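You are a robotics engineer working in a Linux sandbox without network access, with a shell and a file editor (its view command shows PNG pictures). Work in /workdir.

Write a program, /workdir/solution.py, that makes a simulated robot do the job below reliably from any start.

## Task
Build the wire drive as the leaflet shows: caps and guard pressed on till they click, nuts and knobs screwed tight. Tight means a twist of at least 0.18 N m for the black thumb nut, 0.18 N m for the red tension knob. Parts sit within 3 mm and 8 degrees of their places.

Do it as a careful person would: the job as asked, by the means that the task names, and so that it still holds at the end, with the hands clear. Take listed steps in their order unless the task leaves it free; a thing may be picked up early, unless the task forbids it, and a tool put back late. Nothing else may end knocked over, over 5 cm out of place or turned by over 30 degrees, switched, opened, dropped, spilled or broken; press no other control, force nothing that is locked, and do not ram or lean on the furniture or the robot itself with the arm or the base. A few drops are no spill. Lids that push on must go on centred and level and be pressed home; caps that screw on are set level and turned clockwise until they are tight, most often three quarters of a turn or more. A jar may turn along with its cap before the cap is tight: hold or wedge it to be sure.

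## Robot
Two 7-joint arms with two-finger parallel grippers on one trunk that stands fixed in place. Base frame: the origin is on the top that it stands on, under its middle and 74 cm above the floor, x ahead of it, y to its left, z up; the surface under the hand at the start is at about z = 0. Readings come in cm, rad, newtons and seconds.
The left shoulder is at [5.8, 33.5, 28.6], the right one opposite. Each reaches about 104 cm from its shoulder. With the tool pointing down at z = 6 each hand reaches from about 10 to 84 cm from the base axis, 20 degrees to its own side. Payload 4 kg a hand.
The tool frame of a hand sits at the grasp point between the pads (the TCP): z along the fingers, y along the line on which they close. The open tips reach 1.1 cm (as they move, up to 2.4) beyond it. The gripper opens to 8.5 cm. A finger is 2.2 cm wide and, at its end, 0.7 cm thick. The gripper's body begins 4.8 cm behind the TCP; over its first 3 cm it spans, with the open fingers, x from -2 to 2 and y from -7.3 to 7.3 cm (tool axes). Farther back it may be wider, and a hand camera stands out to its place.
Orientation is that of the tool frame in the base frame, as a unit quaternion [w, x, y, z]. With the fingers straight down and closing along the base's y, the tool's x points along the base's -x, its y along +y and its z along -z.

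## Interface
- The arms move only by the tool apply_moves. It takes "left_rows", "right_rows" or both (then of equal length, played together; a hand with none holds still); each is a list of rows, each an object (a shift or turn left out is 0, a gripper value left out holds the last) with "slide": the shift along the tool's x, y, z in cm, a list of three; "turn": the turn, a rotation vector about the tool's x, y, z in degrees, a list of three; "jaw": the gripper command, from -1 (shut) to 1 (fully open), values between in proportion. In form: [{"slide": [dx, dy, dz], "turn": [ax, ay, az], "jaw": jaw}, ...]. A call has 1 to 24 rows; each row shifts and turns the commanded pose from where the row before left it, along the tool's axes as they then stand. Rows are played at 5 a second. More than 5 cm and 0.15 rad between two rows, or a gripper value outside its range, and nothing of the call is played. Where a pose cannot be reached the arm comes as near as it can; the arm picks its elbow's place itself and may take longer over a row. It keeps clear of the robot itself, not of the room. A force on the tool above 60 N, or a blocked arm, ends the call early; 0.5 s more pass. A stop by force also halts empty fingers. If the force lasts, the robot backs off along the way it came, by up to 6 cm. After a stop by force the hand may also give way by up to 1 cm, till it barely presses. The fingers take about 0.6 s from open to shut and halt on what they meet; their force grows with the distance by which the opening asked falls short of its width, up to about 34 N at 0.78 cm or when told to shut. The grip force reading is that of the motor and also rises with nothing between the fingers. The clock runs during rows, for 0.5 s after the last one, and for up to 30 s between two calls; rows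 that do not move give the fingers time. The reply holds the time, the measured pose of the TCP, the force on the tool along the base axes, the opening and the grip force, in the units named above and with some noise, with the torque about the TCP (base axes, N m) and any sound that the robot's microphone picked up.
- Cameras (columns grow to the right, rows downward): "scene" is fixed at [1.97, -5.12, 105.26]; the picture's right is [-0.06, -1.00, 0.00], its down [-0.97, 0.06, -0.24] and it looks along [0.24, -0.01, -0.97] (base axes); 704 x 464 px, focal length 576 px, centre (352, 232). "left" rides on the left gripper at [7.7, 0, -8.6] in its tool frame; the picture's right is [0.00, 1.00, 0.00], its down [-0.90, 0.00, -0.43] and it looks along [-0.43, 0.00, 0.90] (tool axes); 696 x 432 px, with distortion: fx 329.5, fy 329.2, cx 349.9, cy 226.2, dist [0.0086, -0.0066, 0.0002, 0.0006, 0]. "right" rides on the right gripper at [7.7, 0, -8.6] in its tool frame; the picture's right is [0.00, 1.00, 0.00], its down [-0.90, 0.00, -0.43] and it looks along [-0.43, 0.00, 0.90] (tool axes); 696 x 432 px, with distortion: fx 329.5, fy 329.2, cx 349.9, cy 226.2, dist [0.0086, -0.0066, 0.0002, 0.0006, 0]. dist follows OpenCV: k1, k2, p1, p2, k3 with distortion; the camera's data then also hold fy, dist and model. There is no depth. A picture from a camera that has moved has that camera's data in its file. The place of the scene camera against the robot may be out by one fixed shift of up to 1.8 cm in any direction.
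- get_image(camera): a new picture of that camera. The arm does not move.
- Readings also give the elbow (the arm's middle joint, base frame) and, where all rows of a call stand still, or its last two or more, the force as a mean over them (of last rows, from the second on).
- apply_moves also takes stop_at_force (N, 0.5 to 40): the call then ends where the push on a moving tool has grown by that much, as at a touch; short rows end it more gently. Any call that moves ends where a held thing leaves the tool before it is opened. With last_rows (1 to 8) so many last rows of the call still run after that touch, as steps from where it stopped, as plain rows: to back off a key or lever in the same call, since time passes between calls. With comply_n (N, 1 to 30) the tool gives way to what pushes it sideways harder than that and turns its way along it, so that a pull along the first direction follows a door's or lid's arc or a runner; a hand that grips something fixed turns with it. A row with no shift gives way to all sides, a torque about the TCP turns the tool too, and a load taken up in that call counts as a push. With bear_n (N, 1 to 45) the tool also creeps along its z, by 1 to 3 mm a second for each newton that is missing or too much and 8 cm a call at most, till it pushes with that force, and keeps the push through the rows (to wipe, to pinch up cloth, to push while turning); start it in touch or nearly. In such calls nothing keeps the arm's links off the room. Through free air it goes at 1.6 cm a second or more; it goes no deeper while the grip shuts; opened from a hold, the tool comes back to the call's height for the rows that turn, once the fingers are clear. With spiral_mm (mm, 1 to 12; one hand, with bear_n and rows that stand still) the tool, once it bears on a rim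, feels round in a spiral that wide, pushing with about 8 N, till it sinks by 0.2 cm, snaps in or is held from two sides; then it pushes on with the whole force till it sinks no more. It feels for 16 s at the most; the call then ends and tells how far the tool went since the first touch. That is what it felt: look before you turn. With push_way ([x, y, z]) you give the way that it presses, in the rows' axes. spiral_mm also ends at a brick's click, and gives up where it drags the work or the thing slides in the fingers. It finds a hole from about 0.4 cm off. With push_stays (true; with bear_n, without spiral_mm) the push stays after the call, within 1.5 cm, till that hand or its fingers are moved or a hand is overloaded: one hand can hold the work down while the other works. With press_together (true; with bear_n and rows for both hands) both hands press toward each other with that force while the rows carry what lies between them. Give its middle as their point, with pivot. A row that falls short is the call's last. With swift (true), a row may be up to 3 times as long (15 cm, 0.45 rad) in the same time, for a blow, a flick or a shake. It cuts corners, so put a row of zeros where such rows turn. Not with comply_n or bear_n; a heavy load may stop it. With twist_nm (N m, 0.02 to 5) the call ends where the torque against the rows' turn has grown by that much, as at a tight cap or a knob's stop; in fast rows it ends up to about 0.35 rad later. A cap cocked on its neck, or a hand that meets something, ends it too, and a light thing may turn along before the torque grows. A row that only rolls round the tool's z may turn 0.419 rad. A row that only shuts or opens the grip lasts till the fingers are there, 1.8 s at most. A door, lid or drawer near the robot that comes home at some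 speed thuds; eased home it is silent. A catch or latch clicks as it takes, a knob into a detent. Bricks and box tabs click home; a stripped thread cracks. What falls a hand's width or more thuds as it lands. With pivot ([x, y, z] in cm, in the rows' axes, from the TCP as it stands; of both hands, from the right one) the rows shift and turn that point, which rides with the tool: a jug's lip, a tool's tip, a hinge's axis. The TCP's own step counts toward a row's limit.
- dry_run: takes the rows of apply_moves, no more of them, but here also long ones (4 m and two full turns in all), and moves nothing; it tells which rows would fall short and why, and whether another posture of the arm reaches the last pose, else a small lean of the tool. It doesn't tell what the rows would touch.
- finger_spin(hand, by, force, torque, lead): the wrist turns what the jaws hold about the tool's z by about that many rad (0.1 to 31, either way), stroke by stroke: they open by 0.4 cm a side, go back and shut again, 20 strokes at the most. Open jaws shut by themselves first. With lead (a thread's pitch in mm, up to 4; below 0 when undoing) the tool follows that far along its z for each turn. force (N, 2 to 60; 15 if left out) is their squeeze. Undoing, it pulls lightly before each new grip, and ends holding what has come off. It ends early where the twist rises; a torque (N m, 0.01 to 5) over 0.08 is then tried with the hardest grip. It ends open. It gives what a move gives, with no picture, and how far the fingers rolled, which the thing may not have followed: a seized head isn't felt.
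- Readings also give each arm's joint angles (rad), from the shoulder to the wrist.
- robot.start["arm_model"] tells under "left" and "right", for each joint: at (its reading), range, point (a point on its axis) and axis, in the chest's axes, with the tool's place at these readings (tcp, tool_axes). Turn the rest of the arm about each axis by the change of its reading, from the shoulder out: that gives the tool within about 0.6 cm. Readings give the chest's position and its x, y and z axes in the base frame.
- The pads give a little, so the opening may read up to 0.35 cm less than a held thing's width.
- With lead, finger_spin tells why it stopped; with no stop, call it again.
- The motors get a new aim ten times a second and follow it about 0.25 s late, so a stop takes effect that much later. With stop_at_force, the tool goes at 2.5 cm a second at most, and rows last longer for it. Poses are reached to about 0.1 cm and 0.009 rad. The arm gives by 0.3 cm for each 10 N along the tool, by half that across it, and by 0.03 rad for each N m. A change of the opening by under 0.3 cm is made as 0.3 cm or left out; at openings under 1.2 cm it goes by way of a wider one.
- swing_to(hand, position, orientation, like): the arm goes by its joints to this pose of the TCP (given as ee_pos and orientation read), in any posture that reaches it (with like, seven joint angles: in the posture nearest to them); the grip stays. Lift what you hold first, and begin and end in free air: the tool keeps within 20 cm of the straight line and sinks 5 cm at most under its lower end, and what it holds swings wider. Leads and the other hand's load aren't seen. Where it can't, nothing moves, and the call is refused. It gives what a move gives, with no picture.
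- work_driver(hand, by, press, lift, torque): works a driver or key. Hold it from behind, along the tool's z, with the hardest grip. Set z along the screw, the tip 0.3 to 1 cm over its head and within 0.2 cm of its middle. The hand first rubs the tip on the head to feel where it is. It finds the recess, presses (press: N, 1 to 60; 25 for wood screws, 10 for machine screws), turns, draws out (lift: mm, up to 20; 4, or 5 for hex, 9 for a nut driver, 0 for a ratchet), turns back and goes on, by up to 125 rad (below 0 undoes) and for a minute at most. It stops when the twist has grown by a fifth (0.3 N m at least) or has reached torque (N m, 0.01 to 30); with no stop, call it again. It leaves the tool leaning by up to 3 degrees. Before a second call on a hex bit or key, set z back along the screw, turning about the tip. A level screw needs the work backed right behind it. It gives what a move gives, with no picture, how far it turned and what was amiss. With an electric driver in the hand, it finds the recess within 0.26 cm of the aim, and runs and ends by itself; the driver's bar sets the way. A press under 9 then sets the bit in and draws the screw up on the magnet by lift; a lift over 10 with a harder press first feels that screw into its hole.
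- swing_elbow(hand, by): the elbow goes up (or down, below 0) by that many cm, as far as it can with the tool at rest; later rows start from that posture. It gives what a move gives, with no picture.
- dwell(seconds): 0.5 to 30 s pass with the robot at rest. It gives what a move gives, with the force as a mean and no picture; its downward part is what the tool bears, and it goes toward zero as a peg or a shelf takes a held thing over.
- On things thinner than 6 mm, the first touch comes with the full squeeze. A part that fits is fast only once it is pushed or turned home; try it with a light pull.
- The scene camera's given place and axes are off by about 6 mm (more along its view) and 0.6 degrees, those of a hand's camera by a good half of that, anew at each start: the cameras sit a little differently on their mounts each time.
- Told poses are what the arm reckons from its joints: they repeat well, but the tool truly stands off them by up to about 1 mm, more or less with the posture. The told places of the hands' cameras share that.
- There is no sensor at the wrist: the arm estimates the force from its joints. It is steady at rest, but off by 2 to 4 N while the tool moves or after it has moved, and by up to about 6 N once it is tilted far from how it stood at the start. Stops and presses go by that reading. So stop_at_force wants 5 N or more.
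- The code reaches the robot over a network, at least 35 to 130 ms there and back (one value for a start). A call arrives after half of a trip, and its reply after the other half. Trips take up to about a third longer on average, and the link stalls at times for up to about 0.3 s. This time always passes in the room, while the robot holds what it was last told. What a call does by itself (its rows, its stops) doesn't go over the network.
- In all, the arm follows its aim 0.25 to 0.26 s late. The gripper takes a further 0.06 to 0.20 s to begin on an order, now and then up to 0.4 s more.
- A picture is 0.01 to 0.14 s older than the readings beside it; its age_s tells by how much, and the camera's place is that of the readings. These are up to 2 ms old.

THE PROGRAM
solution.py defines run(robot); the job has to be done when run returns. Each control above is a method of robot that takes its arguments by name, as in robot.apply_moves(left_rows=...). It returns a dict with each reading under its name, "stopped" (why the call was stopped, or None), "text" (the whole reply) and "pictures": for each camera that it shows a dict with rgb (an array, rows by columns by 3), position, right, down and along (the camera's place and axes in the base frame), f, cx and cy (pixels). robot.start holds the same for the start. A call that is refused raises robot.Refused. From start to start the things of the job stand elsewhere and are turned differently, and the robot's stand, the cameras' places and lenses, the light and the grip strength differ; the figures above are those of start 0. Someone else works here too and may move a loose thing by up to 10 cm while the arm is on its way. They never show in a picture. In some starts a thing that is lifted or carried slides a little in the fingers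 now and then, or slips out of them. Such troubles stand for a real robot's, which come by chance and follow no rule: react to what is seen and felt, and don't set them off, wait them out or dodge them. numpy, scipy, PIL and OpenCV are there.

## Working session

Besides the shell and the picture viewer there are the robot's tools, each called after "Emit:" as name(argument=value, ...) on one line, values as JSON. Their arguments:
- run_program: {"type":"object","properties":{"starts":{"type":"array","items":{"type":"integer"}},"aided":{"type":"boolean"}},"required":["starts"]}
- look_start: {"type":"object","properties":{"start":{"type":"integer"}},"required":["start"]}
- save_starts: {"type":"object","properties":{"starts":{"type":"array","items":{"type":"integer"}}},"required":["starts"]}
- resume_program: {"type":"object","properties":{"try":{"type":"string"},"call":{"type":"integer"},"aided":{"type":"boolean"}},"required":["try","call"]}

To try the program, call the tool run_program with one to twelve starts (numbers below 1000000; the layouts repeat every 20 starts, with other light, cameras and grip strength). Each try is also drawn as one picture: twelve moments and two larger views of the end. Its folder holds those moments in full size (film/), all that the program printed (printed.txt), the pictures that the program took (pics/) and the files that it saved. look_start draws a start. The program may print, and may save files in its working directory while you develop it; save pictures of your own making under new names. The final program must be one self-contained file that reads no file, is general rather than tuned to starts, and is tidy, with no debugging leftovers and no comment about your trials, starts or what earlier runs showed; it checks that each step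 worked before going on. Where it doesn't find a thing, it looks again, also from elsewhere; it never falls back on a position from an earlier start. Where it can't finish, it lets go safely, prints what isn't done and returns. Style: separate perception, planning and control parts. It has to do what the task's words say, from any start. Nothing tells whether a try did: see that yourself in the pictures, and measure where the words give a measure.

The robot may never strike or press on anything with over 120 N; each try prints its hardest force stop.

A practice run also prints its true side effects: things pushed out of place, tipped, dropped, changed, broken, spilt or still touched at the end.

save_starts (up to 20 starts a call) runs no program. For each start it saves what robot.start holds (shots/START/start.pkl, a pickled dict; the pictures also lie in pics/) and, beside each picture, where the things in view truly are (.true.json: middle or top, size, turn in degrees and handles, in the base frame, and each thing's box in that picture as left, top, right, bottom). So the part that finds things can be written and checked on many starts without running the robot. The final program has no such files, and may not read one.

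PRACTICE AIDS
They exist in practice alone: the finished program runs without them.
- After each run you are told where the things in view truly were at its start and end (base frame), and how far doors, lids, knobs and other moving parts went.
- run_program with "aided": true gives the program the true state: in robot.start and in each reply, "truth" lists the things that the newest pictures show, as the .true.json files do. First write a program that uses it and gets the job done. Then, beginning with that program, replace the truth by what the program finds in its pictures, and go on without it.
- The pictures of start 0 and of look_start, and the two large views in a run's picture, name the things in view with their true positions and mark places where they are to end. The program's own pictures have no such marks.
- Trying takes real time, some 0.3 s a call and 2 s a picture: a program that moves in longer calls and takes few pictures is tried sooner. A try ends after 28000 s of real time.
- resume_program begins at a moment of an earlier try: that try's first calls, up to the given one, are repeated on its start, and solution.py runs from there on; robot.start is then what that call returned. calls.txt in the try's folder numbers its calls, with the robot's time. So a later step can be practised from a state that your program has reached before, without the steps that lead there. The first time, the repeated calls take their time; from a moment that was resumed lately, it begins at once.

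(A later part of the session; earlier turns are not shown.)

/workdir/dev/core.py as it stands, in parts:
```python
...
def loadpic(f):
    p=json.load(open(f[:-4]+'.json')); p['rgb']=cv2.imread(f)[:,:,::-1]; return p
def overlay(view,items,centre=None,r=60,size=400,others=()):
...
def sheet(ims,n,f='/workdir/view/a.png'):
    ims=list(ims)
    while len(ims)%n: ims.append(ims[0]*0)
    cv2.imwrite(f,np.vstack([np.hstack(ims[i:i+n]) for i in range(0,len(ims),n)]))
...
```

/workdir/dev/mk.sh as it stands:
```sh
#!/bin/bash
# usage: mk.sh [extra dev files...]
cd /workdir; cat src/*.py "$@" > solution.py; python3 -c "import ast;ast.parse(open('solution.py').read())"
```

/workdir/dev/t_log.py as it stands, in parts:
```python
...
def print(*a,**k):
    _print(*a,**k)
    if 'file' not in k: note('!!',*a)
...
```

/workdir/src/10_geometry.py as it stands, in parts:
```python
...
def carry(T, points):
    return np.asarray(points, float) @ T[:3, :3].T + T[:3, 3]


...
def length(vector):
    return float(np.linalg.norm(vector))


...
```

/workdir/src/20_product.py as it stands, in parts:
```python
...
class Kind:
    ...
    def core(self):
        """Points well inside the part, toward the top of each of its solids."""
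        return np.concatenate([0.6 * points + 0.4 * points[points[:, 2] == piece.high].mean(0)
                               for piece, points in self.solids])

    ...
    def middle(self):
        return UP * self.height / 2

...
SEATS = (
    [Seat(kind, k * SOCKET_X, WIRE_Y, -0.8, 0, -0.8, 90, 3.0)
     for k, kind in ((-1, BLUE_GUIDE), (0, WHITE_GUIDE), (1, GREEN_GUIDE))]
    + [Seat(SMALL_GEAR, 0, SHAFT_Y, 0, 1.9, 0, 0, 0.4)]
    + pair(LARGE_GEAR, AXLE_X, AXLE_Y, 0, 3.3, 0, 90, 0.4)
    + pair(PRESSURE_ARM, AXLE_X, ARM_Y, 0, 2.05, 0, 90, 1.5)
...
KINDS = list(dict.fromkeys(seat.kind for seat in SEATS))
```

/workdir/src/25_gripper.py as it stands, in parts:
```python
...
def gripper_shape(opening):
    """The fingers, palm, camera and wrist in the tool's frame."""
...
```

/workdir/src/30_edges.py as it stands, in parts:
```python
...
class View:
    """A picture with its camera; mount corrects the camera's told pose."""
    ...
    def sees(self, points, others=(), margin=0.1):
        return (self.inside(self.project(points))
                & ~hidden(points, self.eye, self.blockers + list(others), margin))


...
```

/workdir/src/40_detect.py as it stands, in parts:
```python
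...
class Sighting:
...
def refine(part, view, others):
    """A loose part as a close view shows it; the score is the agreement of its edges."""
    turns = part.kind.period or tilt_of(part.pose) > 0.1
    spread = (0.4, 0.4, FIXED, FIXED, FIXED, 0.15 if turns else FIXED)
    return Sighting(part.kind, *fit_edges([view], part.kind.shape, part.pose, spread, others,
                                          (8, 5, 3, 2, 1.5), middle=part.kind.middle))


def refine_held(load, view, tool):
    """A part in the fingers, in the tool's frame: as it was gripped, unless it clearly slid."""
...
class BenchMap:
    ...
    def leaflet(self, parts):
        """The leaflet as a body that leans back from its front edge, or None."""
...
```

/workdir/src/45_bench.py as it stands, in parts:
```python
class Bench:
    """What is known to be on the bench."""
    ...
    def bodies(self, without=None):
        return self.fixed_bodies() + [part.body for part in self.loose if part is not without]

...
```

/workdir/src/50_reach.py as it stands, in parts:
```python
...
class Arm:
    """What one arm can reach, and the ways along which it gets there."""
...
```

```bash
cd /workdir; cd runs/018_start1; grep -v "^ #" trace.txt | cut -c1-200 | head -150; ls -la --time-style=full-iso . | head -20
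```

```text
  revise gone: [] new: ['pressure arm [ 53.81 -34.06   1.52] 0.94', 'gear guard [30.48  8.43  0.69] 0.90', 'white wire guide [18.83 18.93  2.  ] 0.88', 'large gear [45.35 13.26  0.56] 0.83', 'large ge
== 0 blue wire guide cpu 12
  grip ('blue wire guide*180 [47.33 19.61  2.  ] 0.67', 'left', 'shift', 'open 2.6', 'lean -40')
  seen blue wire guide*180 [47.47 19.6   2.  ] 0.99 [ 0.13 -0.   -0.  ] TRUE-d [-0.07  0.2   0.  ] tilt 0
!! blue wire guide: the fingers met something on their way down
- recover
  revise gone: [] new: ['blue wire guide [47.33 19.61  2.  ] 0.71'] missing []
  grip ('blue wire guide [47.33 19.61  2.  ] 0.71', 'left', 'direct', 'open 3.2', 'lean 0')
  seen blue wire guide [47.33 19.6   2.  ] 0.99 [ 0.   -0.01 -0.  ] TRUE-d [-0.03  0.1   0.  ] tilt 0
- insert
  held [0.08 0.04 0.  ] [ 0.01 -0.04 -0.21] 1.00 TRUE-d [ 0.08 -0.03  0.06] tilt 0
  housing [-0.    0.02  0.  ] -0.08
    part at [-7.49  1.25 -0.81]
  housing [-0.    0.   -0.01] -0.01
  onseat [ 0.   -0.01  0.01] tilt 0.6 0.92 TRUE-d [ 0.07  0.05 -0.  ] tilt 0
== 1 white wire guide cpu 13
  grip ('white wire guide [18.83 18.93  2.  ] 0.88', 'left', 'shift', 'open 3.2', 'lean -15')
  seen white wire guide [18.77 18.91  2.  ] 0.95 [-0.05 -0.02 -0.  ] TRUE-d [0.03 0.09 0.  ] tilt 0
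- shift
  held [-0.2  -0.    0.14] [-0.05 -0.98 -0.35] 0.98 TRUE-d [0.01 0.22 0.14] tilt 0
    part at [-39.01   7.42  -4.45]
  grip ('white wire guide [39.04 32.99  2.  ] 1.00', 'left', 'direct', 'open 3.2', 'lean 0')
  seen white wire guide [39.01 33.2   2.  ] 1.00 [-0.03  0.21  0.  ] TRUE-d [-0.01 -0.   -0.  ] tilt 0
- insert
  held [-0.03  0.07 -0.  ] [-0.   -0.04  0.07] 1.00 TRUE-d [-0.   -0.02  0.  ] tilt 0
  housing [ 0.01 -0.    0.01] 0.03
    part at [-0.06  1.2  -0.8 ]
  housing [-0.02  0.03 -0.01] -0.03
  onseat [ 0.   -0.02  0.14] tilt 0.5 0.91 TRUE-d [-0.01  0.11 -0.14] tilt 0
== 2 green wire guide cpu 13
  grip ('green wire guide [ 25.77 -21.53   2.  ] 0.72', 'right', 'shift', 'open 3.2', 'lean -10')
  seen green wire guide [ 25.77 -21.52   2.  ] 1.00 [-0.    0.02 -0.  ] TRUE-d [0.03 0.02 0.  ] tilt 0
- shift
  held [-0.12 -0.03  0.1 ] [-0.   -0.65  0.32] 1.00 TRUE-d [-0.    0.07  0.04] tilt 0
    part at [15.   13.49 -4.46]
  grip ('green wire guide [ 45.04 -21.01   2.  ] 1.00', 'right', 'direct', 'open 3.2', 'lean 0')
  seen green wire guide [ 44.91 -20.91   2.  ] 0.96 [-0.13  0.1  -0.  ] TRUE-d [0.09 0.01 0.  ] tilt 0
- insert
  held [-0.14 -0.02  0.  ] [-0.01 -0.03  0.24] 1.00 TRUE-d [ 0.04 -0.01  0.01] tilt 0
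  housing [-0.03  0.    0.04] 0.16
    part at [ 7.47  1.26 -0.82]
  housing [-0.    0.   -0.02] -0.03
  onseat [-0.01 -0.01 -0.01] tilt 0.6 0.89 TRUE-d [ 0.08 -0.04 -0.01] tilt 0
== 3 small gear cpu 14
  grip ('small gear [35.9  24.37  0.56] 0.81', 'left', 'direct', 'open 4.8', 'lean 0')
  seen small gear [35.87 24.29  0.56] 0.68 [-0.03 -0.08 -0.  ] TRUE-d [0.03 0.11 0.04] tilt 0
- insert
  held [-0.03  0.09 -0.05] [-0.06 -2.49 -0.  ] 0.83 TRUE-d [ 0.03  0.04 -0.01] tilt 0
  housing [ 0.06 -0.09 -0.03] -0.07
    part at [ 0.03 -2.04  0.09]
  housing [ 0.01 -0.01  0.02] -0.00
  onseat [ 0.01 -0.   -0.06] tilt 1.1 0.70 TRUE-d [0.04 0.11 0.1 ] tilt 0
== 4 large gear cpu 14
  grip ('large gear [45.35 13.26  0.56] 0.83', 'left', 'direct', 'open 6.0', 'lean 0')
  seen large gear [45.35 13.29  0.56] 0.63 [ 0.    0.02 -0.  ] TRUE-d [0.05 0.11 0.04] tilt 0
- insert
  held [ 0.06  0.04 -0.  ] [ 0.   -0.01 -0.  ] 0.58 TRUE-d [ 0.    0.07 -0.03] tilt 0
  housing [-0.03  0.09 -0.02] -0.02
    part at [-3.6  -0.62  0.06]
  housing [-0.    0.02  0.01] 0.05
  onseat [0.   0.02 0.07] tilt 0.1 0.67 TRUE-d [ 0.02 -0.01 -0.02] tilt 0
== 5 large gear cpu 15
  grip ('large gear [22.18 36.36  0.56] 0.82', 'left', 'shift', 'open 6.0', 'lean -20')
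  seen large gear [22.08 36.35  0.56] 0.67 [-0.1 -0.  -0. ] TRUE-d [0.12 0.05 0.04] tilt 0
- shift
  held [-0.07  0.03 -0.  ] [ 0.01  0.   -0.  ] 0.63 TRUE-d [-0.07  0.11  0.04] tilt 1
    part at [-42.01   7.49  -4.39]
  grip ('large gear [39.03 36.03  0.56] 1.00', 'left', 'direct', 'open 6.0', 'lean 0')
  seen large gear [38.98 36.09  0.56] 0.70 [-0.05  0.06 -0.  ] TRUE-d [0.02 0.11 0.04] tilt 0
- insert
  held [ 0.06  0.04 -0.  ] [-0.   -0.01 -0.  ] 0.59 TRUE-d [ 0.07 -0.06  0.1 ] tilt 1
  housing [ 0.02 -0.02 -0.01] -0.12
    part at [ 3.59 -0.58  0.03]
  housing [ 0.01 -0.02 -0.  ] 0.10
  onseat [-0.01  0.01 -0.13] tilt 1.6 0.73 TRUE-d [-0.01  0.    0.18] tilt 0
== 6 pressure arm cpu 16
  grip ('pressure arm [ 53.81 -34.06   1.52] 0.94', 'right', 'shift', 'open 2.6', 'lean 5')
  seen pressure arm [ 53.82 -34.02   1.52] 0.87 [ 0.01  0.04 -0.  ] TRUE-d [0.08 0.02 0.08] tilt 0
- shift
  held [ 0.04 -0.03  0.  ] [-0.01  0.01  0.02] 0.91 TRUE-d [ 0.04 -0.03  0.06] tilt 0
    part at [26.97 19.43 -4.38]
  grip ('pressure arm [ 51.03 -32.99   1.52] 1.00', 'right', 'direct', 'open 2.6', 'lean 0')
  seen pressure arm [ 50.97 -33.     1.52] 0.96 [-0.05 -0.01 -0.  ] TRUE-d [ 0.03 -0.    0.08] tilt 0
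- insert
  held [-0.03 -0.04 -0.  ] [ 0.01 -0.05  0.13] 0.94 TRUE-d [ 0.11 -0.07  0.  ] tilt 0
  housing [-0.04  0.13  0.11] 0.19
    part at [-3.54  3.19 -0.05]
  housing [-0.01 -0.07 -0.03] -0.15
  onseat [-0.01  0.02 -0.05] tilt 0.6 0.92 TRUE-d [0.08 0.05 0.07] tilt 0
== 7 pressure arm cpu 16
  grip ('pressure arm [  8.77 -16.69   1.52] 0.62', 'right', 'shift', 'open 2.6', 'lean -20')
  seen pressure arm [  8.8  -16.6    1.53] 0.97 [0.03 0.09 0.  ] TRUE-d [0.1  0.   0.07] tilt 0
- shift
  held [-0.03 -0.04  0.  ] [-0.03 -0.01  0.11] 0.95 TRUE-d [0.06 0.03 0.04] tilt 0
    part at [11.94 13.54 -4.47]
  grip ('pressure arm [ 45.09 -17.9    1.52] 1.00', 'right', 'direct', 'open 2.6', 'lean 0')
  seen pressure arm [ 45.01 -17.85   1.52] 0.99 [-0.08  0.05 -0.  ] TRUE-d [ 0.09 -0.05  0.08] tilt 0
- insert
  held [ 0.03 -0.05 -0.  ] [ 0.   -0.05 -0.08] 0.94 TRUE-d [ 0.07  0.01 -0.01] tilt 0
  housing [ 0.01  0.01 -0.01] -0.00
    part at [ 3.53  3.17 -0.04]
  housing [ 0.   -0.01 -0.01] 0.06
  onseat [-0.01  0.02  0.  ] tilt 1.1 0.93 TRUE-d [0.05 0.04 0.03] tilt 0
== 8 grooved feed roll cpu 17
  grip ('grooved feed roll [36.59  9.86  0.57] 0.79', 'left', 'direct', 'open 5.3', 'lean 0')
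  seen grooved feed roll [36.59  9.88  0.57] 0.91 [-0.    0.02 -0.  ] TRUE-d [0.01 0.02 0.03] tilt 0
- insert
  held [-0.04  0.09  0.01] [ 0.02  0.03 -0.  ] 0.82 TRUE-d [0.11 0.1  0.03] tilt 0
  housing [ 0.01 -0.06 -0.05] -0.11
    part at [-3.6  -0.6   1.89]
  housing [0.   0.02 0.  ] -0.02
  onseat [-0.01  0.   -0.01] tilt 0.5 0.92 TRUE-d [ 0.04 -0.    0.08] tilt 0
== 9 grooved feed roll cpu 17
  grip ('grooved feed roll [33.16 16.12  0.57] 0.77', 'left', 'direct', 'open 5.3', 'lean 0')
  seen grooved feed roll [33.16 16.17  0.57] 0.89 [ 0.    0.05 -0.  ] TRUE-d [0.04 0.03 0.03] tilt 0
- insert
  held [ 0.02 -0.    0.  ] [ 0.01 -0.01  0.  ] 0.87 TRUE-d [-0.03  0.    0.01] tilt 0
  housing [ 0.06  0.01 -0.02] 0.03
    part at [ 3.61 -0.64  1.9 ]
  housing [-0.   -0.01  0.03] -0.02
  onseat [0.01 0.   0.01] tilt 1.0 0.82 TRUE-d [-0.01  0.03  0.05] tilt 0
== 10 pressure roll cpu 18
  grip ('pressure roll [ 38.04 -33.75   0.56] 0.78', 'right', 'direct', 'open 5.3', 'lean 0')
  seen pressure roll [ 38.06 -33.65   0.56] 0.91 [0.02 0.11 0.  ] TRUE-d [0.04 0.05 0.04] tilt 0
- insert
  held [-0.    0.14  0.  ] [ 0.    0.03 -0.  ] 0.88 TRUE-d [0.13 0.04 0.05] tilt 0
  housing [-0.07 -0.06 -0.  ] 0.09
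    part at [-3.6   3.19  1.93]
  housing [-0.02  0.04  0.02] 0.01
  onseat [-0.02  0.02  0.01] tilt 2.6 0.93 TRUE-d [ 0.18 -0.01  0.06] tilt 0
== 11 pressure roll cpu 18
  grip ('pressure roll [ 27.98 -37.62   0.56] 0.66', 'right', 'shift', 'open 5.3', 'lean 20')
  seen pressure roll [ 28.05 -37.55   0.56] 0.80 [ 0.07  0.07 -0.  ] TRUE-d [-0.05  0.05  0.04] tilt 0
- shift
  held [-0.05 -0.03  0.  ] [0.   0.04 0.  ] 0.85 TRUE-d [0.02 0.05 0.05] tilt 0
    part at [26.97 13.5  -4.42]
  grip ('pressure roll [ 45.05 -32.98   0.56] 1.00', 'right', 'direct', 'open 5.3', 'lean 0')
  seen pressure roll [ 45.   -32.9    0.56] 0.95 [-0.05  0.07 -0.  ] TRUE-d [0.1  0.   0.04] tilt 0
- insert
  held [-0.06  0.04 -0.  ] [-0.   -0.04  0.  ] 0.83 TRUE-d [0.15 0.03 0.03] tilt 0
  housing [0.04 0.03 0.01] -0.02
    part at [3.65 3.17 1.9 ]
  housing [-0.01 -0.02 -0.01] 0.00
  onseat [0.01 0.01 0.03] tilt 1.8 0.95 TRUE-d [0.06 0.03 0.04] tilt 0
== 12 gear guard cpu 19
  grip ('gear guard [30.48  8.43  0.69] 0.90', 'left', 'direct', 'open 4.6', 'lean 0')
  seen gear guard [30.47  8.46  0.69] 0.92 [-0.01  0.03  0.  ] TRUE-d [0.03 0.04 0.01] tilt 0
- insert
  held [-0.1   0.08 -0.  ] [-0.01 -0.02  0.  ] 0.94 TRUE-d [0.1  0.04 0.06] tilt 0
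  housing [ 0.02 -0.04 -0.02] -0.06
total 2264
drwxr-xr-x  4 agent agent    4096 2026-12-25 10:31:46.758934065 +0000 .
drwxr-xr-x 23 agent agent    4096 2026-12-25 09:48:57.378840156 +0000 ..
-rw-r--r--  1 agent agent    9096 1970-01-01 00:00:00.000000000 +0000 calls.txt
drwxr-xr-x  2 agent agent    4096 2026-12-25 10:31:46.630934060 +0000 film
-rw-r--r--  1 agent agent 1493973 1970-01-01 00:00:00.000000000 +0000 film.png
drwxr-xr-x  2 agent agent   12288 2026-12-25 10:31:04.077133213 +0000 pics
-rw-r--r--  1 agent agent  642646 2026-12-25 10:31:04.092358962 +0000 pics.pkl
-rw-r--r--  1 agent agent      86 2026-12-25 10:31:04.134932507 +0000 printed.txt
-rw-r--r--  1 agent agent   82515 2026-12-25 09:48:57.387122575 +0000 solution.py
-rw-r--r--  1 agent agent    5522 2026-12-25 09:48:58.311343050 +0000 start.pkl
-rw-r--r--  1 agent agent   40821 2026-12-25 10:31:07.294711541 +0000 trace.txt
```

View /workdir/runs/018_start1/film.png

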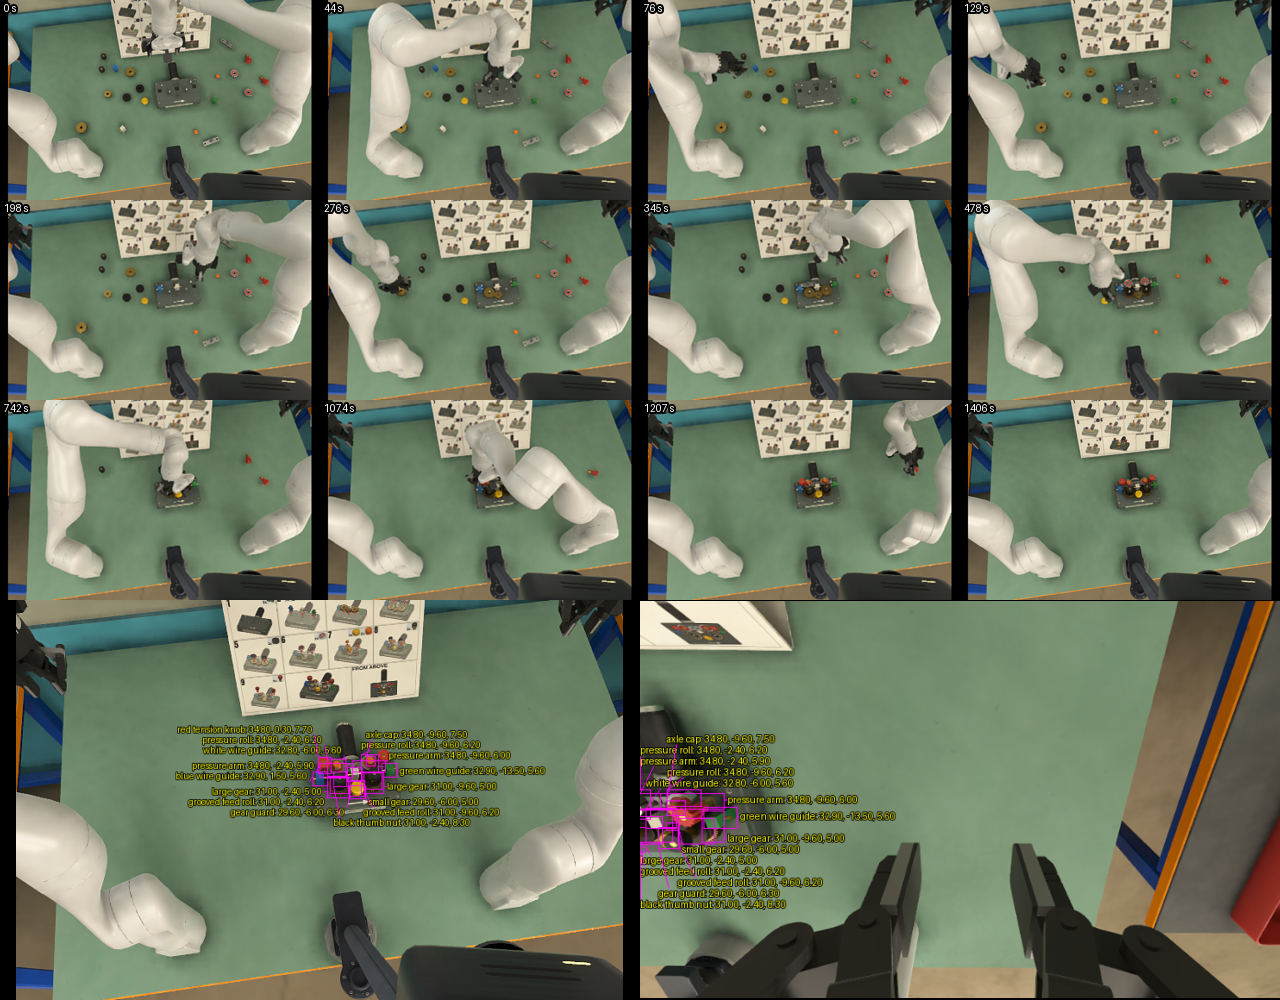

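```bash
cd /workdir/runs/018_start1; sed -n '/== 12/,$p' trace.txt | grep -v "picture" | cut -c1-190 | grep -v "apply . [0-9]*  \[" | head -120; sed -n '/== 0/,/recover/p' trace.txt | cut -c1-200; python3 - <<'EOF'
import os,re
c={int(l.split()[0]):float(l.split()[1]) for l in open('calls.txt') if l[0].isdigit()}
f=sorted((os.path.getmtime('pics/'+x),x) for x in os.listdir('pics') if x.endswith('png'))
print([(x[:3],int(t-f[0][0]),int(c.get(int(x[:3]),0))) for t,x in f[::4]])
EOF
```

```text
== 12 gear guard cpu 19
  grip ('gear guard [30.48  8.43  0.69] 0.90', 'left', 'direct', 'open 4.6', 'lean 0')
  seen gear guard [30.47  8.46  0.69] 0.92 [-0.01  0.03  0.  ] TRUE-d [0.03 0.04 0.01] tilt 0
 #254 482s apply l 14 {'stop_at_force': 8} [30.35  8.44  2.94] h-60 w4.55 F [-0.5, 0.1, -0.3] 
- insert
  held [-0.1   0.08 -0.  ] [-0.01 -0.02  0.  ] 0.94 TRUE-d [0.1  0.04 0.06] tilt 0
  housing [ 0.02 -0.04 -0.02] -0.06
 #259 489s apply l 3 {'stop_at_force': 6} [29.55 -6.01  9.13] h-0 w2.97 F [-1.0, 0.4, 2.4] 
    part at [ 0.03 -2.05  1.8 ]
- press
 #264 496s apply l 15 {'stop_at_force': 22} [29.56 -6.11  9.43] h-0 w0.00 F [-0.9, -0.6, 1.8] heard: snap stopped in row 15 (left hand): FORCE
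  housing [ 0.01 -0.02 -0.01] 0.01
  onseat [-0.01 -0.    0.05] tilt 0.1 0.88 TRUE-d [ 0.05  0.06 -0.06] tilt 0
== 13 axle cap cpu 20
  grip ('axle cap [ 37.8  -25.89   0.6 ] 0.81', 'right', 'direct', 'open 3.3', 'lean 0')
  seen axle cap [ 37.79 -25.76   0.6 ] 0.86 [-0.    0.13  0.  ] TRUE-d [-24.09  14.66  -0.  ] tilt 0
 #270 508s apply r 13 {'stop_at_force': 8} [ 37.85 -25.71   2.65] h15 w3.37 F [-1.3, -0.1, 0.6] 
- insert
  held [ 0.02  0.05 -0.  ] [-0.   -0.01  0.  ] 0.89 TRUE-d [-21.06  -8.6   -8.49] tilt 0
  housing [-0.03  0.07  0.02] 0.03
 #275 516s apply r 7 {'stop_at_force': 6} [34.77 -2.32  9.72] h0 w1.67 F [0.0, -0.8, 0.6] stopped in row 7 (right hand): FORCE
    part at [-3.64  3.18  2.55]
- press
 #280 523s apply r 15 {'stop_at_force': 22} [34.73 -2.4  10.46] h0 w0.00 F [-0.6, -2.3, 3.1] heard: snap stopped in row 14 (right hand): FORCE
  housing [-0.01 -0.02  0.  ] 0.03
  onseat [ 0.01  0.01 -0.11] tilt 0.5 0.88 TRUE-d [-21.01  -8.67  -6.76] tilt 0
== 14 axle cap cpu 20
  grip ('axle cap [ 13.64 -11.2    0.6 ] 0.76', 'left', 'direct', 'open 3.3', 'lean 0')
  seen axle cap [ 13.7  -11.18   0.6 ] 0.91 [ 0.06  0.02 -0.  ] TRUE-d [0.   0.08 0.  ] tilt 0
 #286 537s apply l 14 {'stop_at_force': 8} [ 13.67 -11.17   2.78] h-75 w3.28 F [-0.2, -0.8, 0.0] 
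- insert
  held [-0.12  0.13 -0.  ] [-0.01 -0.01  0.  ] 0.93 TRUE-d [0.1  0.12 0.02] tilt 0
  housing [ 0.03 -0.05 -0.02] -0.09
 #291 545s apply l 7 {'stop_at_force': 6} [34.86 -9.59  9.74] h-0 w1.65 F [-0.1, -0.9, 1.1] stopped in row 7 (left hand): FORCE
    part at [3.63 3.19 2.56]
- press
 #296 552s apply l 15 {'stop_at_force': 22} [34.73 -9.75 10.42] h-0 w0.00 F [-1.5, 1.4, 2.6] heard: snap stopped in row 15 (left hand): FORCE
  housing [-0.01  0.01 -0.03] 0.03
  onseat [-0.01  0.   -0.08] tilt 0.7 0.92 TRUE-d [0.07 0.06 0.15] tilt 0
== 15 black thumb nut cpu 21
  grip ('black thumb nut [54.41 24.68  1.5 ] 0.77', 'left', 'direct', 'open 4.1', 'lean 0')
  seen black thumb nut [54.32 24.7   1.5 ] 0.95 [-0.09  0.02  0.  ] TRUE-d [ 0.08  0.1  -0.  ] tilt 0
 #301 561s apply l 13 {'stop_at_force': 8} [54.28 24.71  4.06] h-15 w4.00 F [-0.7, -0.5, 0.6] 
- insert
  held [-0.01  0.09 -0.  ] [ 0.    0.03 -0.  ] 0.78 TRUE-d [ 0.05  0.13 -0.  ] tilt 1
  housing [ 0.07 -0.01  0.05] -0.11
 #306 569s apply l 5 {'stop_at_force': 6} [30.99 -2.41 11.48] h-0 w2.44 F [-0.4, 0.6, 1.7] stopped in row 5 (left hand): FORCE
    part at [-3.6  -0.61  2.98]
- screw
 #307 633s finge l  {'by': 20, 'force': 15, 'torque': 0.3, 'lead': 1.0} [31.   -2.32 11.23] h89 w3.72 F [-0.3, 0.4, 0.1] fingers rolled: 17.279
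 #308 704s finge l  {'by': 20, 'force': 15, 'torque': 0.3, 'lead': 1.0} [30.99 -2.4  11.06] h89 w3.61 F [0.8, 0.0, 0.2] fingers rolled: 15.708
 #309 742s finge l  {'by': 20, 'force': 15, 'torque': 0.3, 'lead': 1.0} [30.97 -2.39 10.95] h-147 w3.61 F [0.4, -1.5, 1.2] fingers rolled: 4.712 stopped: the twist at the wrist rose to the t
  housing [-0.03  0.07 -0.03] 0.11
  onseat [ 0.01 -0.01  0.04] tilt 0.4 0.86 TRUE-d [ 0.02  0.01 -0.02] tilt 0
== 16 black thumb nut cpu 21
  grip ('black thumb nut [47.73 25.85  1.5 ] 0.75', 'left', 'direct', 'open 4.1', 'lean 0')
  seen black thumb nut [47.7  25.91  1.5 ] 0.95 [-0.03  0.06  0.  ] TRUE-d [-16.7  -28.31   6.8 ] tilt 0
 #314 752s apply l 13 {'stop_at_force': 8} [47.73 25.94  4.19] h-15 w4.11 F [-0.7, -0.8, 0.6] 
- insert
  held [-0.02  0.08 -0.  ] [-0.01  0.02 -0.  ] 0.86 TRUE-d [-0.04  7.35 -1.57] tilt 0
  housing [-0.02 -0.05 -0.02] -0.09
 #319 761s apply l 5 {'stop_at_force': 6} [31.15 -9.57 11.59] h-0 w2.44 F [-0.5, -1.3, 1.3] stopped in row 5 (left hand): FORCE
    part at [ 3.61 -0.57  3.03]
- screw
 #320 825s finge l  {'by': 20, 'force': 15, 'torque': 0.3, 'lead': 1.0} [31.   -9.6  11.39] h99 w3.72 F [-0.1, -0.9, 0.5] fingers rolled: 17.104
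 #321 897s finge l  {'by': 20, 'force': 15, 'torque': 0.3, 'lead': 1.0} [31.   -9.51 11.18] h100 w3.61 F [-0.4, -0.3, 1.0] fingers rolled: 15.708
 #322 936s finge l  {'by': 20, 'force': 15, 'torque': 0.3, 'lead': 1.0} [31.01 -9.55 11.13] h-151 w3.61 F [-1.1, -0.6, 0.4] fingers rolled: 5.166 stopped: the twist at the wrist rose to the 
  housing [0.02 0.02 0.04] -0.02
  onseat [ 0.   -0.01  0.03] tilt 0.6 0.84 TRUE-d [ 0.03  7.22 -0.03] tilt 0
== 17 red tension knob cpu 22
  grip ('red tension knob*79 [ 44.67 -41.76   1.1 ] 0.68', 'right', 'shift', 'open 4.1', 'lean 5')
  seen red tension knob*79 [ 44.69 -41.62   1.1 ] 0.85 [0.03 0.14 0.  ] TRUE-d [ 0.01 -0.08  0.  ] tilt 79
 #328 948s apply r 14 {'stop_at_force': 8} [ 43.23 -41.49   3.44] h-6 w4.00 F [-2.3, -0.8, -0.1] 
- shift
  held [ 0.02 -0.02  0.  ] [-0.   -0.03  0.  ] 0.76 TRUE-d [ 0.07 -0.03  0.11] tilt 79
 #333 958s apply r 9 {'stop_at_force': 5} [ 45.01 -37.46   3.42] h86 w2.53 F [-1.3, -0.7, 2.1] stopped in row 9 (right hand): FORCE
    part at [27.87 13.72 -3.75]
  grip ('red tension knob*79 [ 32.85 -45.98   1.1 ] 0.67', 'right', 'shift', 'open 4.1', 'lean 5')
  seen red tension knob*79 [ 32.91 -45.92   1.1 ] 0.86 [ 0.05  0.06 -0.  ] TRUE-d [12.19  9.92  0.  ] tilt 79
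 #338 966s apply r 14 {'stop_at_force': 8} [ 31.46 -46.58   3.49] h22 w4.00 F [-1.4, -0.6, -0.8] 
- shift
  held [ 0.08 -0.1   0.  ] [ 0.   -0.03 -0.  ] 0.68 TRUE-d [ 9.16 14.96 -5.03] tilt 79
 #343 974s apply r 9 {'stop_at_force': 5} [ 35.26 -52.45   3.48] h59 w2.53 F [-2.4, -0.8, 0.4] stopped in row 9 (right hand): FORCE
    part at [43.17  5.56 -3.73]
  grip ('red tension knob*79 [ 45.11 -35.97   1.1 ] 1.00', 'right', 'shift', 'open 4.1', 'lean 45')
  seen red tension knob*79 [ 45.08 -35.99   1.1 ] 0.91 [-0.03 -0.02 -0.  ] TRUE-d [ 0.02 -0.01  0.  ] tilt 79
 #348 983s apply r 19 {'stop_at_force': 8} [ 44.92 -38.73   2.76] h85 w3.96 F [-1.8, 0.6, 2.5] 
- shift
  held [ 0.01 -0.06  0.  ] [ 0.02  0.01 -0.  ] 0.81 TRUE-d [0.05 0.02 0.  ] tilt 0
 #353 992s apply r 9 {'stop_at_force': 5} [ 45.21 -34.74   5.22] h85 w2.53 F [0.6, -2.4, 0.8] stopped in row 9 (right hand): FORCE
    part at [29.88 13.49 -4.36]
  grip ('red tension knob [ 45.05 -35.94   2.09] 1.00', 'right', 'direct', 'open 4.1', 'lean 0')
  seen red tension knob [ 45.07 -35.98   2.09] 0.77 [ 0.02 -0.04  0.  ] TRUE-d [ 0.03 -0.02  0.01] tilt 0
 #358 1002s apply r 13 {'stop_at_force': 8} [ 45.09 -35.97   5.41] h1 w4.07 F [-2.2, -1.0, 1.2] 
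- insert
  held [ 0.   -0.05 -0.  ] [-0.02 -0.01 -0.  ] 0.56 TRUE-d [ 0.11 -0.05  0.01] tilt 0
  housing [-0.1   0.06  0.05] 0.20
 #363 1011s apply r 5 {'stop_at_force': 6} [34.72  0.34 11.64] h80 w2.53 F [-1.8, 0.8, -0.4] stopped in row 5 (right hand): FORCE
    part at [-6.31  3.18  1.75]
- screw
 #364 1074s finge r  {'by': 20, 'force': 15, 'torque': 0.3, 'lead': 1.0} [34.77  0.36 11.24] h-161 w3.76 F [-0.1, 0.6, -0.7] fingers rolled: 16.755
 #365 1146s finge r  {'by': 20, 'force': 15, 'torque': 0.3, 'lead': 1.0} [34.71  0.38 11.07] h-161 w3.76 F [-1.6, -0.8, -0.5] fingers rolled: 15.708
 #366 1184s finge r  {'by': 20, 'force': 15, 'torque': 0.3, 'lead': 1.0} [34.71  0.35 11.  ] h-63 w3.72 F [-1.0, -0.5, 0.1] fingers rolled: 5.62 stopped: the twist at the wrist rose to the t
  housing [ 0.06 -0.09  0.06] -0.07
  onseat [ 0.   -0.01  0.07] tilt 0.5 0.66 TRUE-d [ 0.01  0.07 -0.16] tilt 0
== 18 red tension knob cpu 23
  grip ('red tension knob*79 [ 36.04 -50.97   1.1 ] 1.00', 'right', 'shift', 'open 4.1', 'lean 45')
  seen red tension knob*79 [ 35.97 -51.14   1.1 ] 0.91 [-0.07 -0.17 -0.  ] TRUE-d [-1.27 51.44  6.6 ] tilt 0
 #371 1196s apply r 19 {'stop_at_force': 8} [ 34.66 -53.44   2.72] h61 w4.11 F [-4.5, -1.5, 1.8] 
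- shift
  held [0.11 0.01 0.01] [ 0.   -0.03 -0.  ] 0.78 TRUE-d [-1.39 51.09  0.77] tilt 0
 #376 1206s apply r 9 {'stop_at_force': 5} [ 36.59 -50.12   5.14] h59 w2.53 F [1.9, -2.2, 0.2] stopped in row 9 (right hand): FORCE
    part at [44.92  4.5  -4.46]
  grip ('red tension knob [ 36.07 -50.97   2.09] 1.00', 'right', 'direct', 'open 4.1', 'lean 0')
  seen red tension knob [ 35.99 -51.04   2.09] 0.78 [-0.08 -0.07  0.  ] TRUE-d [-1.29 51.34  5.61] tilt 0
 #381 1216s apply r 14 {'stop_at_force': 8} [ 35.97 -51.07   5.38] h-36 w4.05 F [-0.7, -1.6, 0.5] 
- insert
  held [-0.02 -0.02 -0.  ] [0.   0.01 0.  ] 0.66 TRUE-d [ 0.07 12.71 -2.92] tilt 0
  housing [ 0.02  0.1  -0.1 ] 0.08
 #387 1225s apply r 5 {'stop_at_force': 6} [ 34.77 -12.24  11.58] h100 w2.53 F [-1.5, -0.8, 2.4] stopped in row 5 (right hand): FORCE
== 0 blue wire guide cpu 12
  grip ('blue wire guide*180 [47.33 19.61  2.  ] 0.67', 'left', 'shift', 'open 2.6', 'lean -40')
 #39 71s apply r 19  [ 43.9  -46.12  33.95] h-0 w8.51 F [-0.8, -0.7, -1.4] 
 #40 76s apply l 19  [44.92 24.54 10.91] h116 w2.55 F [-1.8, -0.5, -0.5] 
 #41 picture left
  seen blue wire guide*180 [47.47 19.6   2.  ] 0.99 [ 0.13 -0.   -0.  ] TRUE-d [-0.07  0.2   0.  ] tilt 0
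 #42 80s apply l 19 {'stop_at_force': 8} [46.25 20.99  4.29] h134 w2.60 F [-1.5, -1.0, 2.9] stopped in row 19 (left hand): FORCE
!! blue wire guide: the fingers met something on their way down
- recover
[('000', 0, 0), ('005', 0, 9), ('012', 0, 16), ('019', 0, 23), ('026', 0, 37), ('034', 0, 52), ('046', 0, 90), ('061', 0, 117), ('077', 0, 152), ('101', 0, 198), ('124', 0, 237), ('143', 0, 274), ('158', 0, 304), ('179', 0, 345), ('199', 0, 384), ('217', 0, 411), ('235', 0, 448), ('252', 0, 478), ('267', 0, 501), ('287', 0, 537), ('308', 0, 704), ('329', 0, 949), ('355', 0, 994), ('373', 0, 1202), ('394', 0, 0), ('418', 0, 0), ('436', 0, 0)]
```

```bash
cd /workdir/runs; ls -la --time-style=full-iso 006_start*/solution.py 006_start*/printed.txt 017*/solution.py 017*/printed.txt | awk '{print $7,$9}'; nproc; free -g | head -2; ls 018_start1/pics | tail -8; tail -3 018_start1/calls.txt; tail -5 018_start1/trace.txt | cut -c1-150; ps aux | head -20
```

```text
08:02:24.037514169 006_start0/printed.txt
08:02:23.500903301 006_start0/solution.py
08:02:19.877443447 006_start1/printed.txt
08:02:19.316697700 006_start1/solution.py
08:02:21.829745800 006_start2/printed.txt
08:02:21.288477702 006_start2/solution.py
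08:02:20.445201313 006_start3/printed.txt
08:02:19.920738544 006_start3/solution.py
09:48:06.442838294 017_start1/printed.txt
09:47:57.392879881 017_start1/solution.py
09:48:06.262838288 017_start2/printed.txt
09:47:57.497287015 017_start2/solution.py
2
               total        used        free      shared  buff/cache   available
Mem:               3           0           3           0           0           3
424_right.json
424_right.png
431_right.json
431_right.png
436_right.json
436_right.png
445_right.json
445_right.png
391 1402.6 s apply_moves
392 1402.7 s get_image
393 1405.9 s apply_moves
 #392 picture right
  housing [-0.01 -0.11  0.02] 0.07
  onseat [0.01 0.   0.17] tilt 0.7 0.74 TRUE-d [ 0.05 12.69 -0.18] tilt 0
!! The wire drive is built.
 #393 1406s apply r 12  [ 44.   -45.99  34.  ] h-0 w3.76 F [-1.0, -0.7, 0.3] 
USER       PID %CPU %MEM    VSZ   RSS TTY      STAT START   TIME COMMAND
root         1  0.2  0.3  65036 13088 ?        S<Ll 07:38   0:25 /process_api --firecracker-init --addr 0.0.0.0:2024 --max-ws-buffer-size 32768 --block-local-connections --log-vsock-port 5002 --control-vsock-port 5001 --listen-vsock-port 2024 --tcp-readiness-only --auth-required
root         2  0.0  0.0      0     0 ?        S    07:38   0:00 [kthreadd]
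root         3  0.0  0.0      0     0 ?        S    07:38   0:00 [pool_workqueue_release]
root         4  0.0  0.0      0     0 ?        I<   07:38   0:00 [kworker/R-rcu_gp]
root         5  0.0  0.0      0     0 ?        I<   07:38   0:00 [kworker/R-sync_wq]
root         6  0.0  0.0      0     0 ?        I<   07:38   0:00 [kworker/R-kvfree_rcu_reclaim]
root         7  0.0  0.0      0     0 ?        I<   07:38   0:00 [kworker/R-slub_flushwq]
root         8  0.0  0.0      0     0 ?        I<   07:38   0:00 [kworker/R-netns]
root        10  0.0  0.0      0     0 ?        I<   07:38   0:00 [kworker/0:0H-kblockd]
root        13  0.0  0.0      0     0 ?        I<   07:38   0:00 [kworker/R-mm_percpu_wq]
root        14  0.0  0.0      0     0 ?        S    07:38   0:00 [ksoftirqd/0]
root        15  0.0  0.0      0     0 ?        I    07:38   0:00 [rcu_preempt]
root        16  0.0  0.0      0     0 ?        S    07:38   0:00 [rcu_exp_par_gp_kthread_worker/0]
root        17  0.0  0.0      0     0 ?        S    07:38   0:00 [rcu_exp_gp_kthread_worker]
root        18  0.0  0.0      0     0 ?        S    07:38   0:00 [migration/0]
root        19  0.0  0.0      0     0 ?        I<   07:38   0:00 [kworker/R-vmap_drain]
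root        20  0.0  0.0      0     0 ?        I<   07:38   0:00 [kworker/R-vmap_drain_helpers]
root        21  0.0  0.0      0     0 ?        S    07:38   0:00 [cpuhp/0]
root        22  0.0  0.0      0     0 ?        S    07:38   0:00 [cpuhp/1]
```

```bash
cd /workdir; cat >> dev/core.py <<'EOF'
import types
class Run:
    "a logged run: views with their bench state"
    def __init__(s,d):
        s.d=d=glob.glob('/workdir/runs/'+d+'*')[0]; s.log=pickle.load(open(d+'/pics.pkl','rb')); s.start=pickle.load(open(d+'/start.pkl','rb'))
        s.files=[f for f in sorted(glob.glob(d+'/pics/*.png'),key=lambda f:int(os.path.basename(f).split('_')[0])) if not os.path.basename(f).startswith('000')]
        s.idx={e['n']:i for i,e in enumerate(s.log)}; s.mounts={e['hand']:e['mount'] for e in s.log}
    def e(s,n): return s.log[s.idx[n]]
    def view(s,n):
        e=s.e(n); return View(loadpic(s.files[s.idx[n]]),s.mounts[e['hand']],[(gripper_shape(e['opening']),e['pose'])])
    def ns(s): return [e['n'] for e in s.log]
    def bench(s,n):
        e=s.e(n); B=Bench(s.start); B.housing=e['housing'] if e['housing'] is not None else next(x['housing'] for x in s.log if x['housing'] is not None)
        B.fitted=SEATS[:e['fitted']]; B.loose=[Sighting(KINDS[k],T,sc) for k,T,sc in e['loose']]
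        sh=B.map.bare.shape; l=s.log[-1]
        B.map.bare=np.unpackbits(l['bare'])[:sh[0]*sh[1]].reshape(sh)>0; B.map.paper=np.unpackbits(l['paper'])[:sh[0]*sh[1]].reshape(sh)>0
        first=next((x for x in s.log if x['loose']),e)
        L=B.map.leaflet([(KINDS[k].shape,T) for k,T,_ in first['loose']])
        if L: B.fixtures.append(L)
        return B
    def arms(s): return [Arm(n,s.start) for n in ('left','right')]
    def load(s,n):
        l=s.e(n)['load']; return l and Sighting(KINDS[l[0]],l[1])
EOF
cat > dev/w1.py <<'EOF'
exec(open('/workdir/dev/core.py').read())
R=Run('018_start1'); print(len(R.files),len(R.log)); ims=[]
for n in R.ns():
    e=R.e(n); L=R.load(n)
    if L and ('guide' in L.kind.name or 'gear' in L.kind.name) and e['fitted']<6:
        v=R.view(n); h=refine_held(L,v,e['pose']); ims.append(overlay(v,[(L.kind.shape,e['pose']@h.pose)],centre=carry(e['pose'],h.middle),r=80,size=330))
for n in R.ns():
    e=R.e(n)
    if not e['load'] and e['loose'] and e['fitted']<3:
        B=R.bench(n); v=R.view(n)
        for p in B.loose:
            if 'guide' in p.kind.name and length(p.middle-v.eye)<24 and v.sees(p.middle[None])[0] and len(ims)<16: 
                ims.append(overlay(v,[refine(p,v,B.bodies(p)).body],centre=p.middle,r=55,size=330))
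sheet(ims,4)
EOF
python3 dev/w1.py
```

```text
103 103
```

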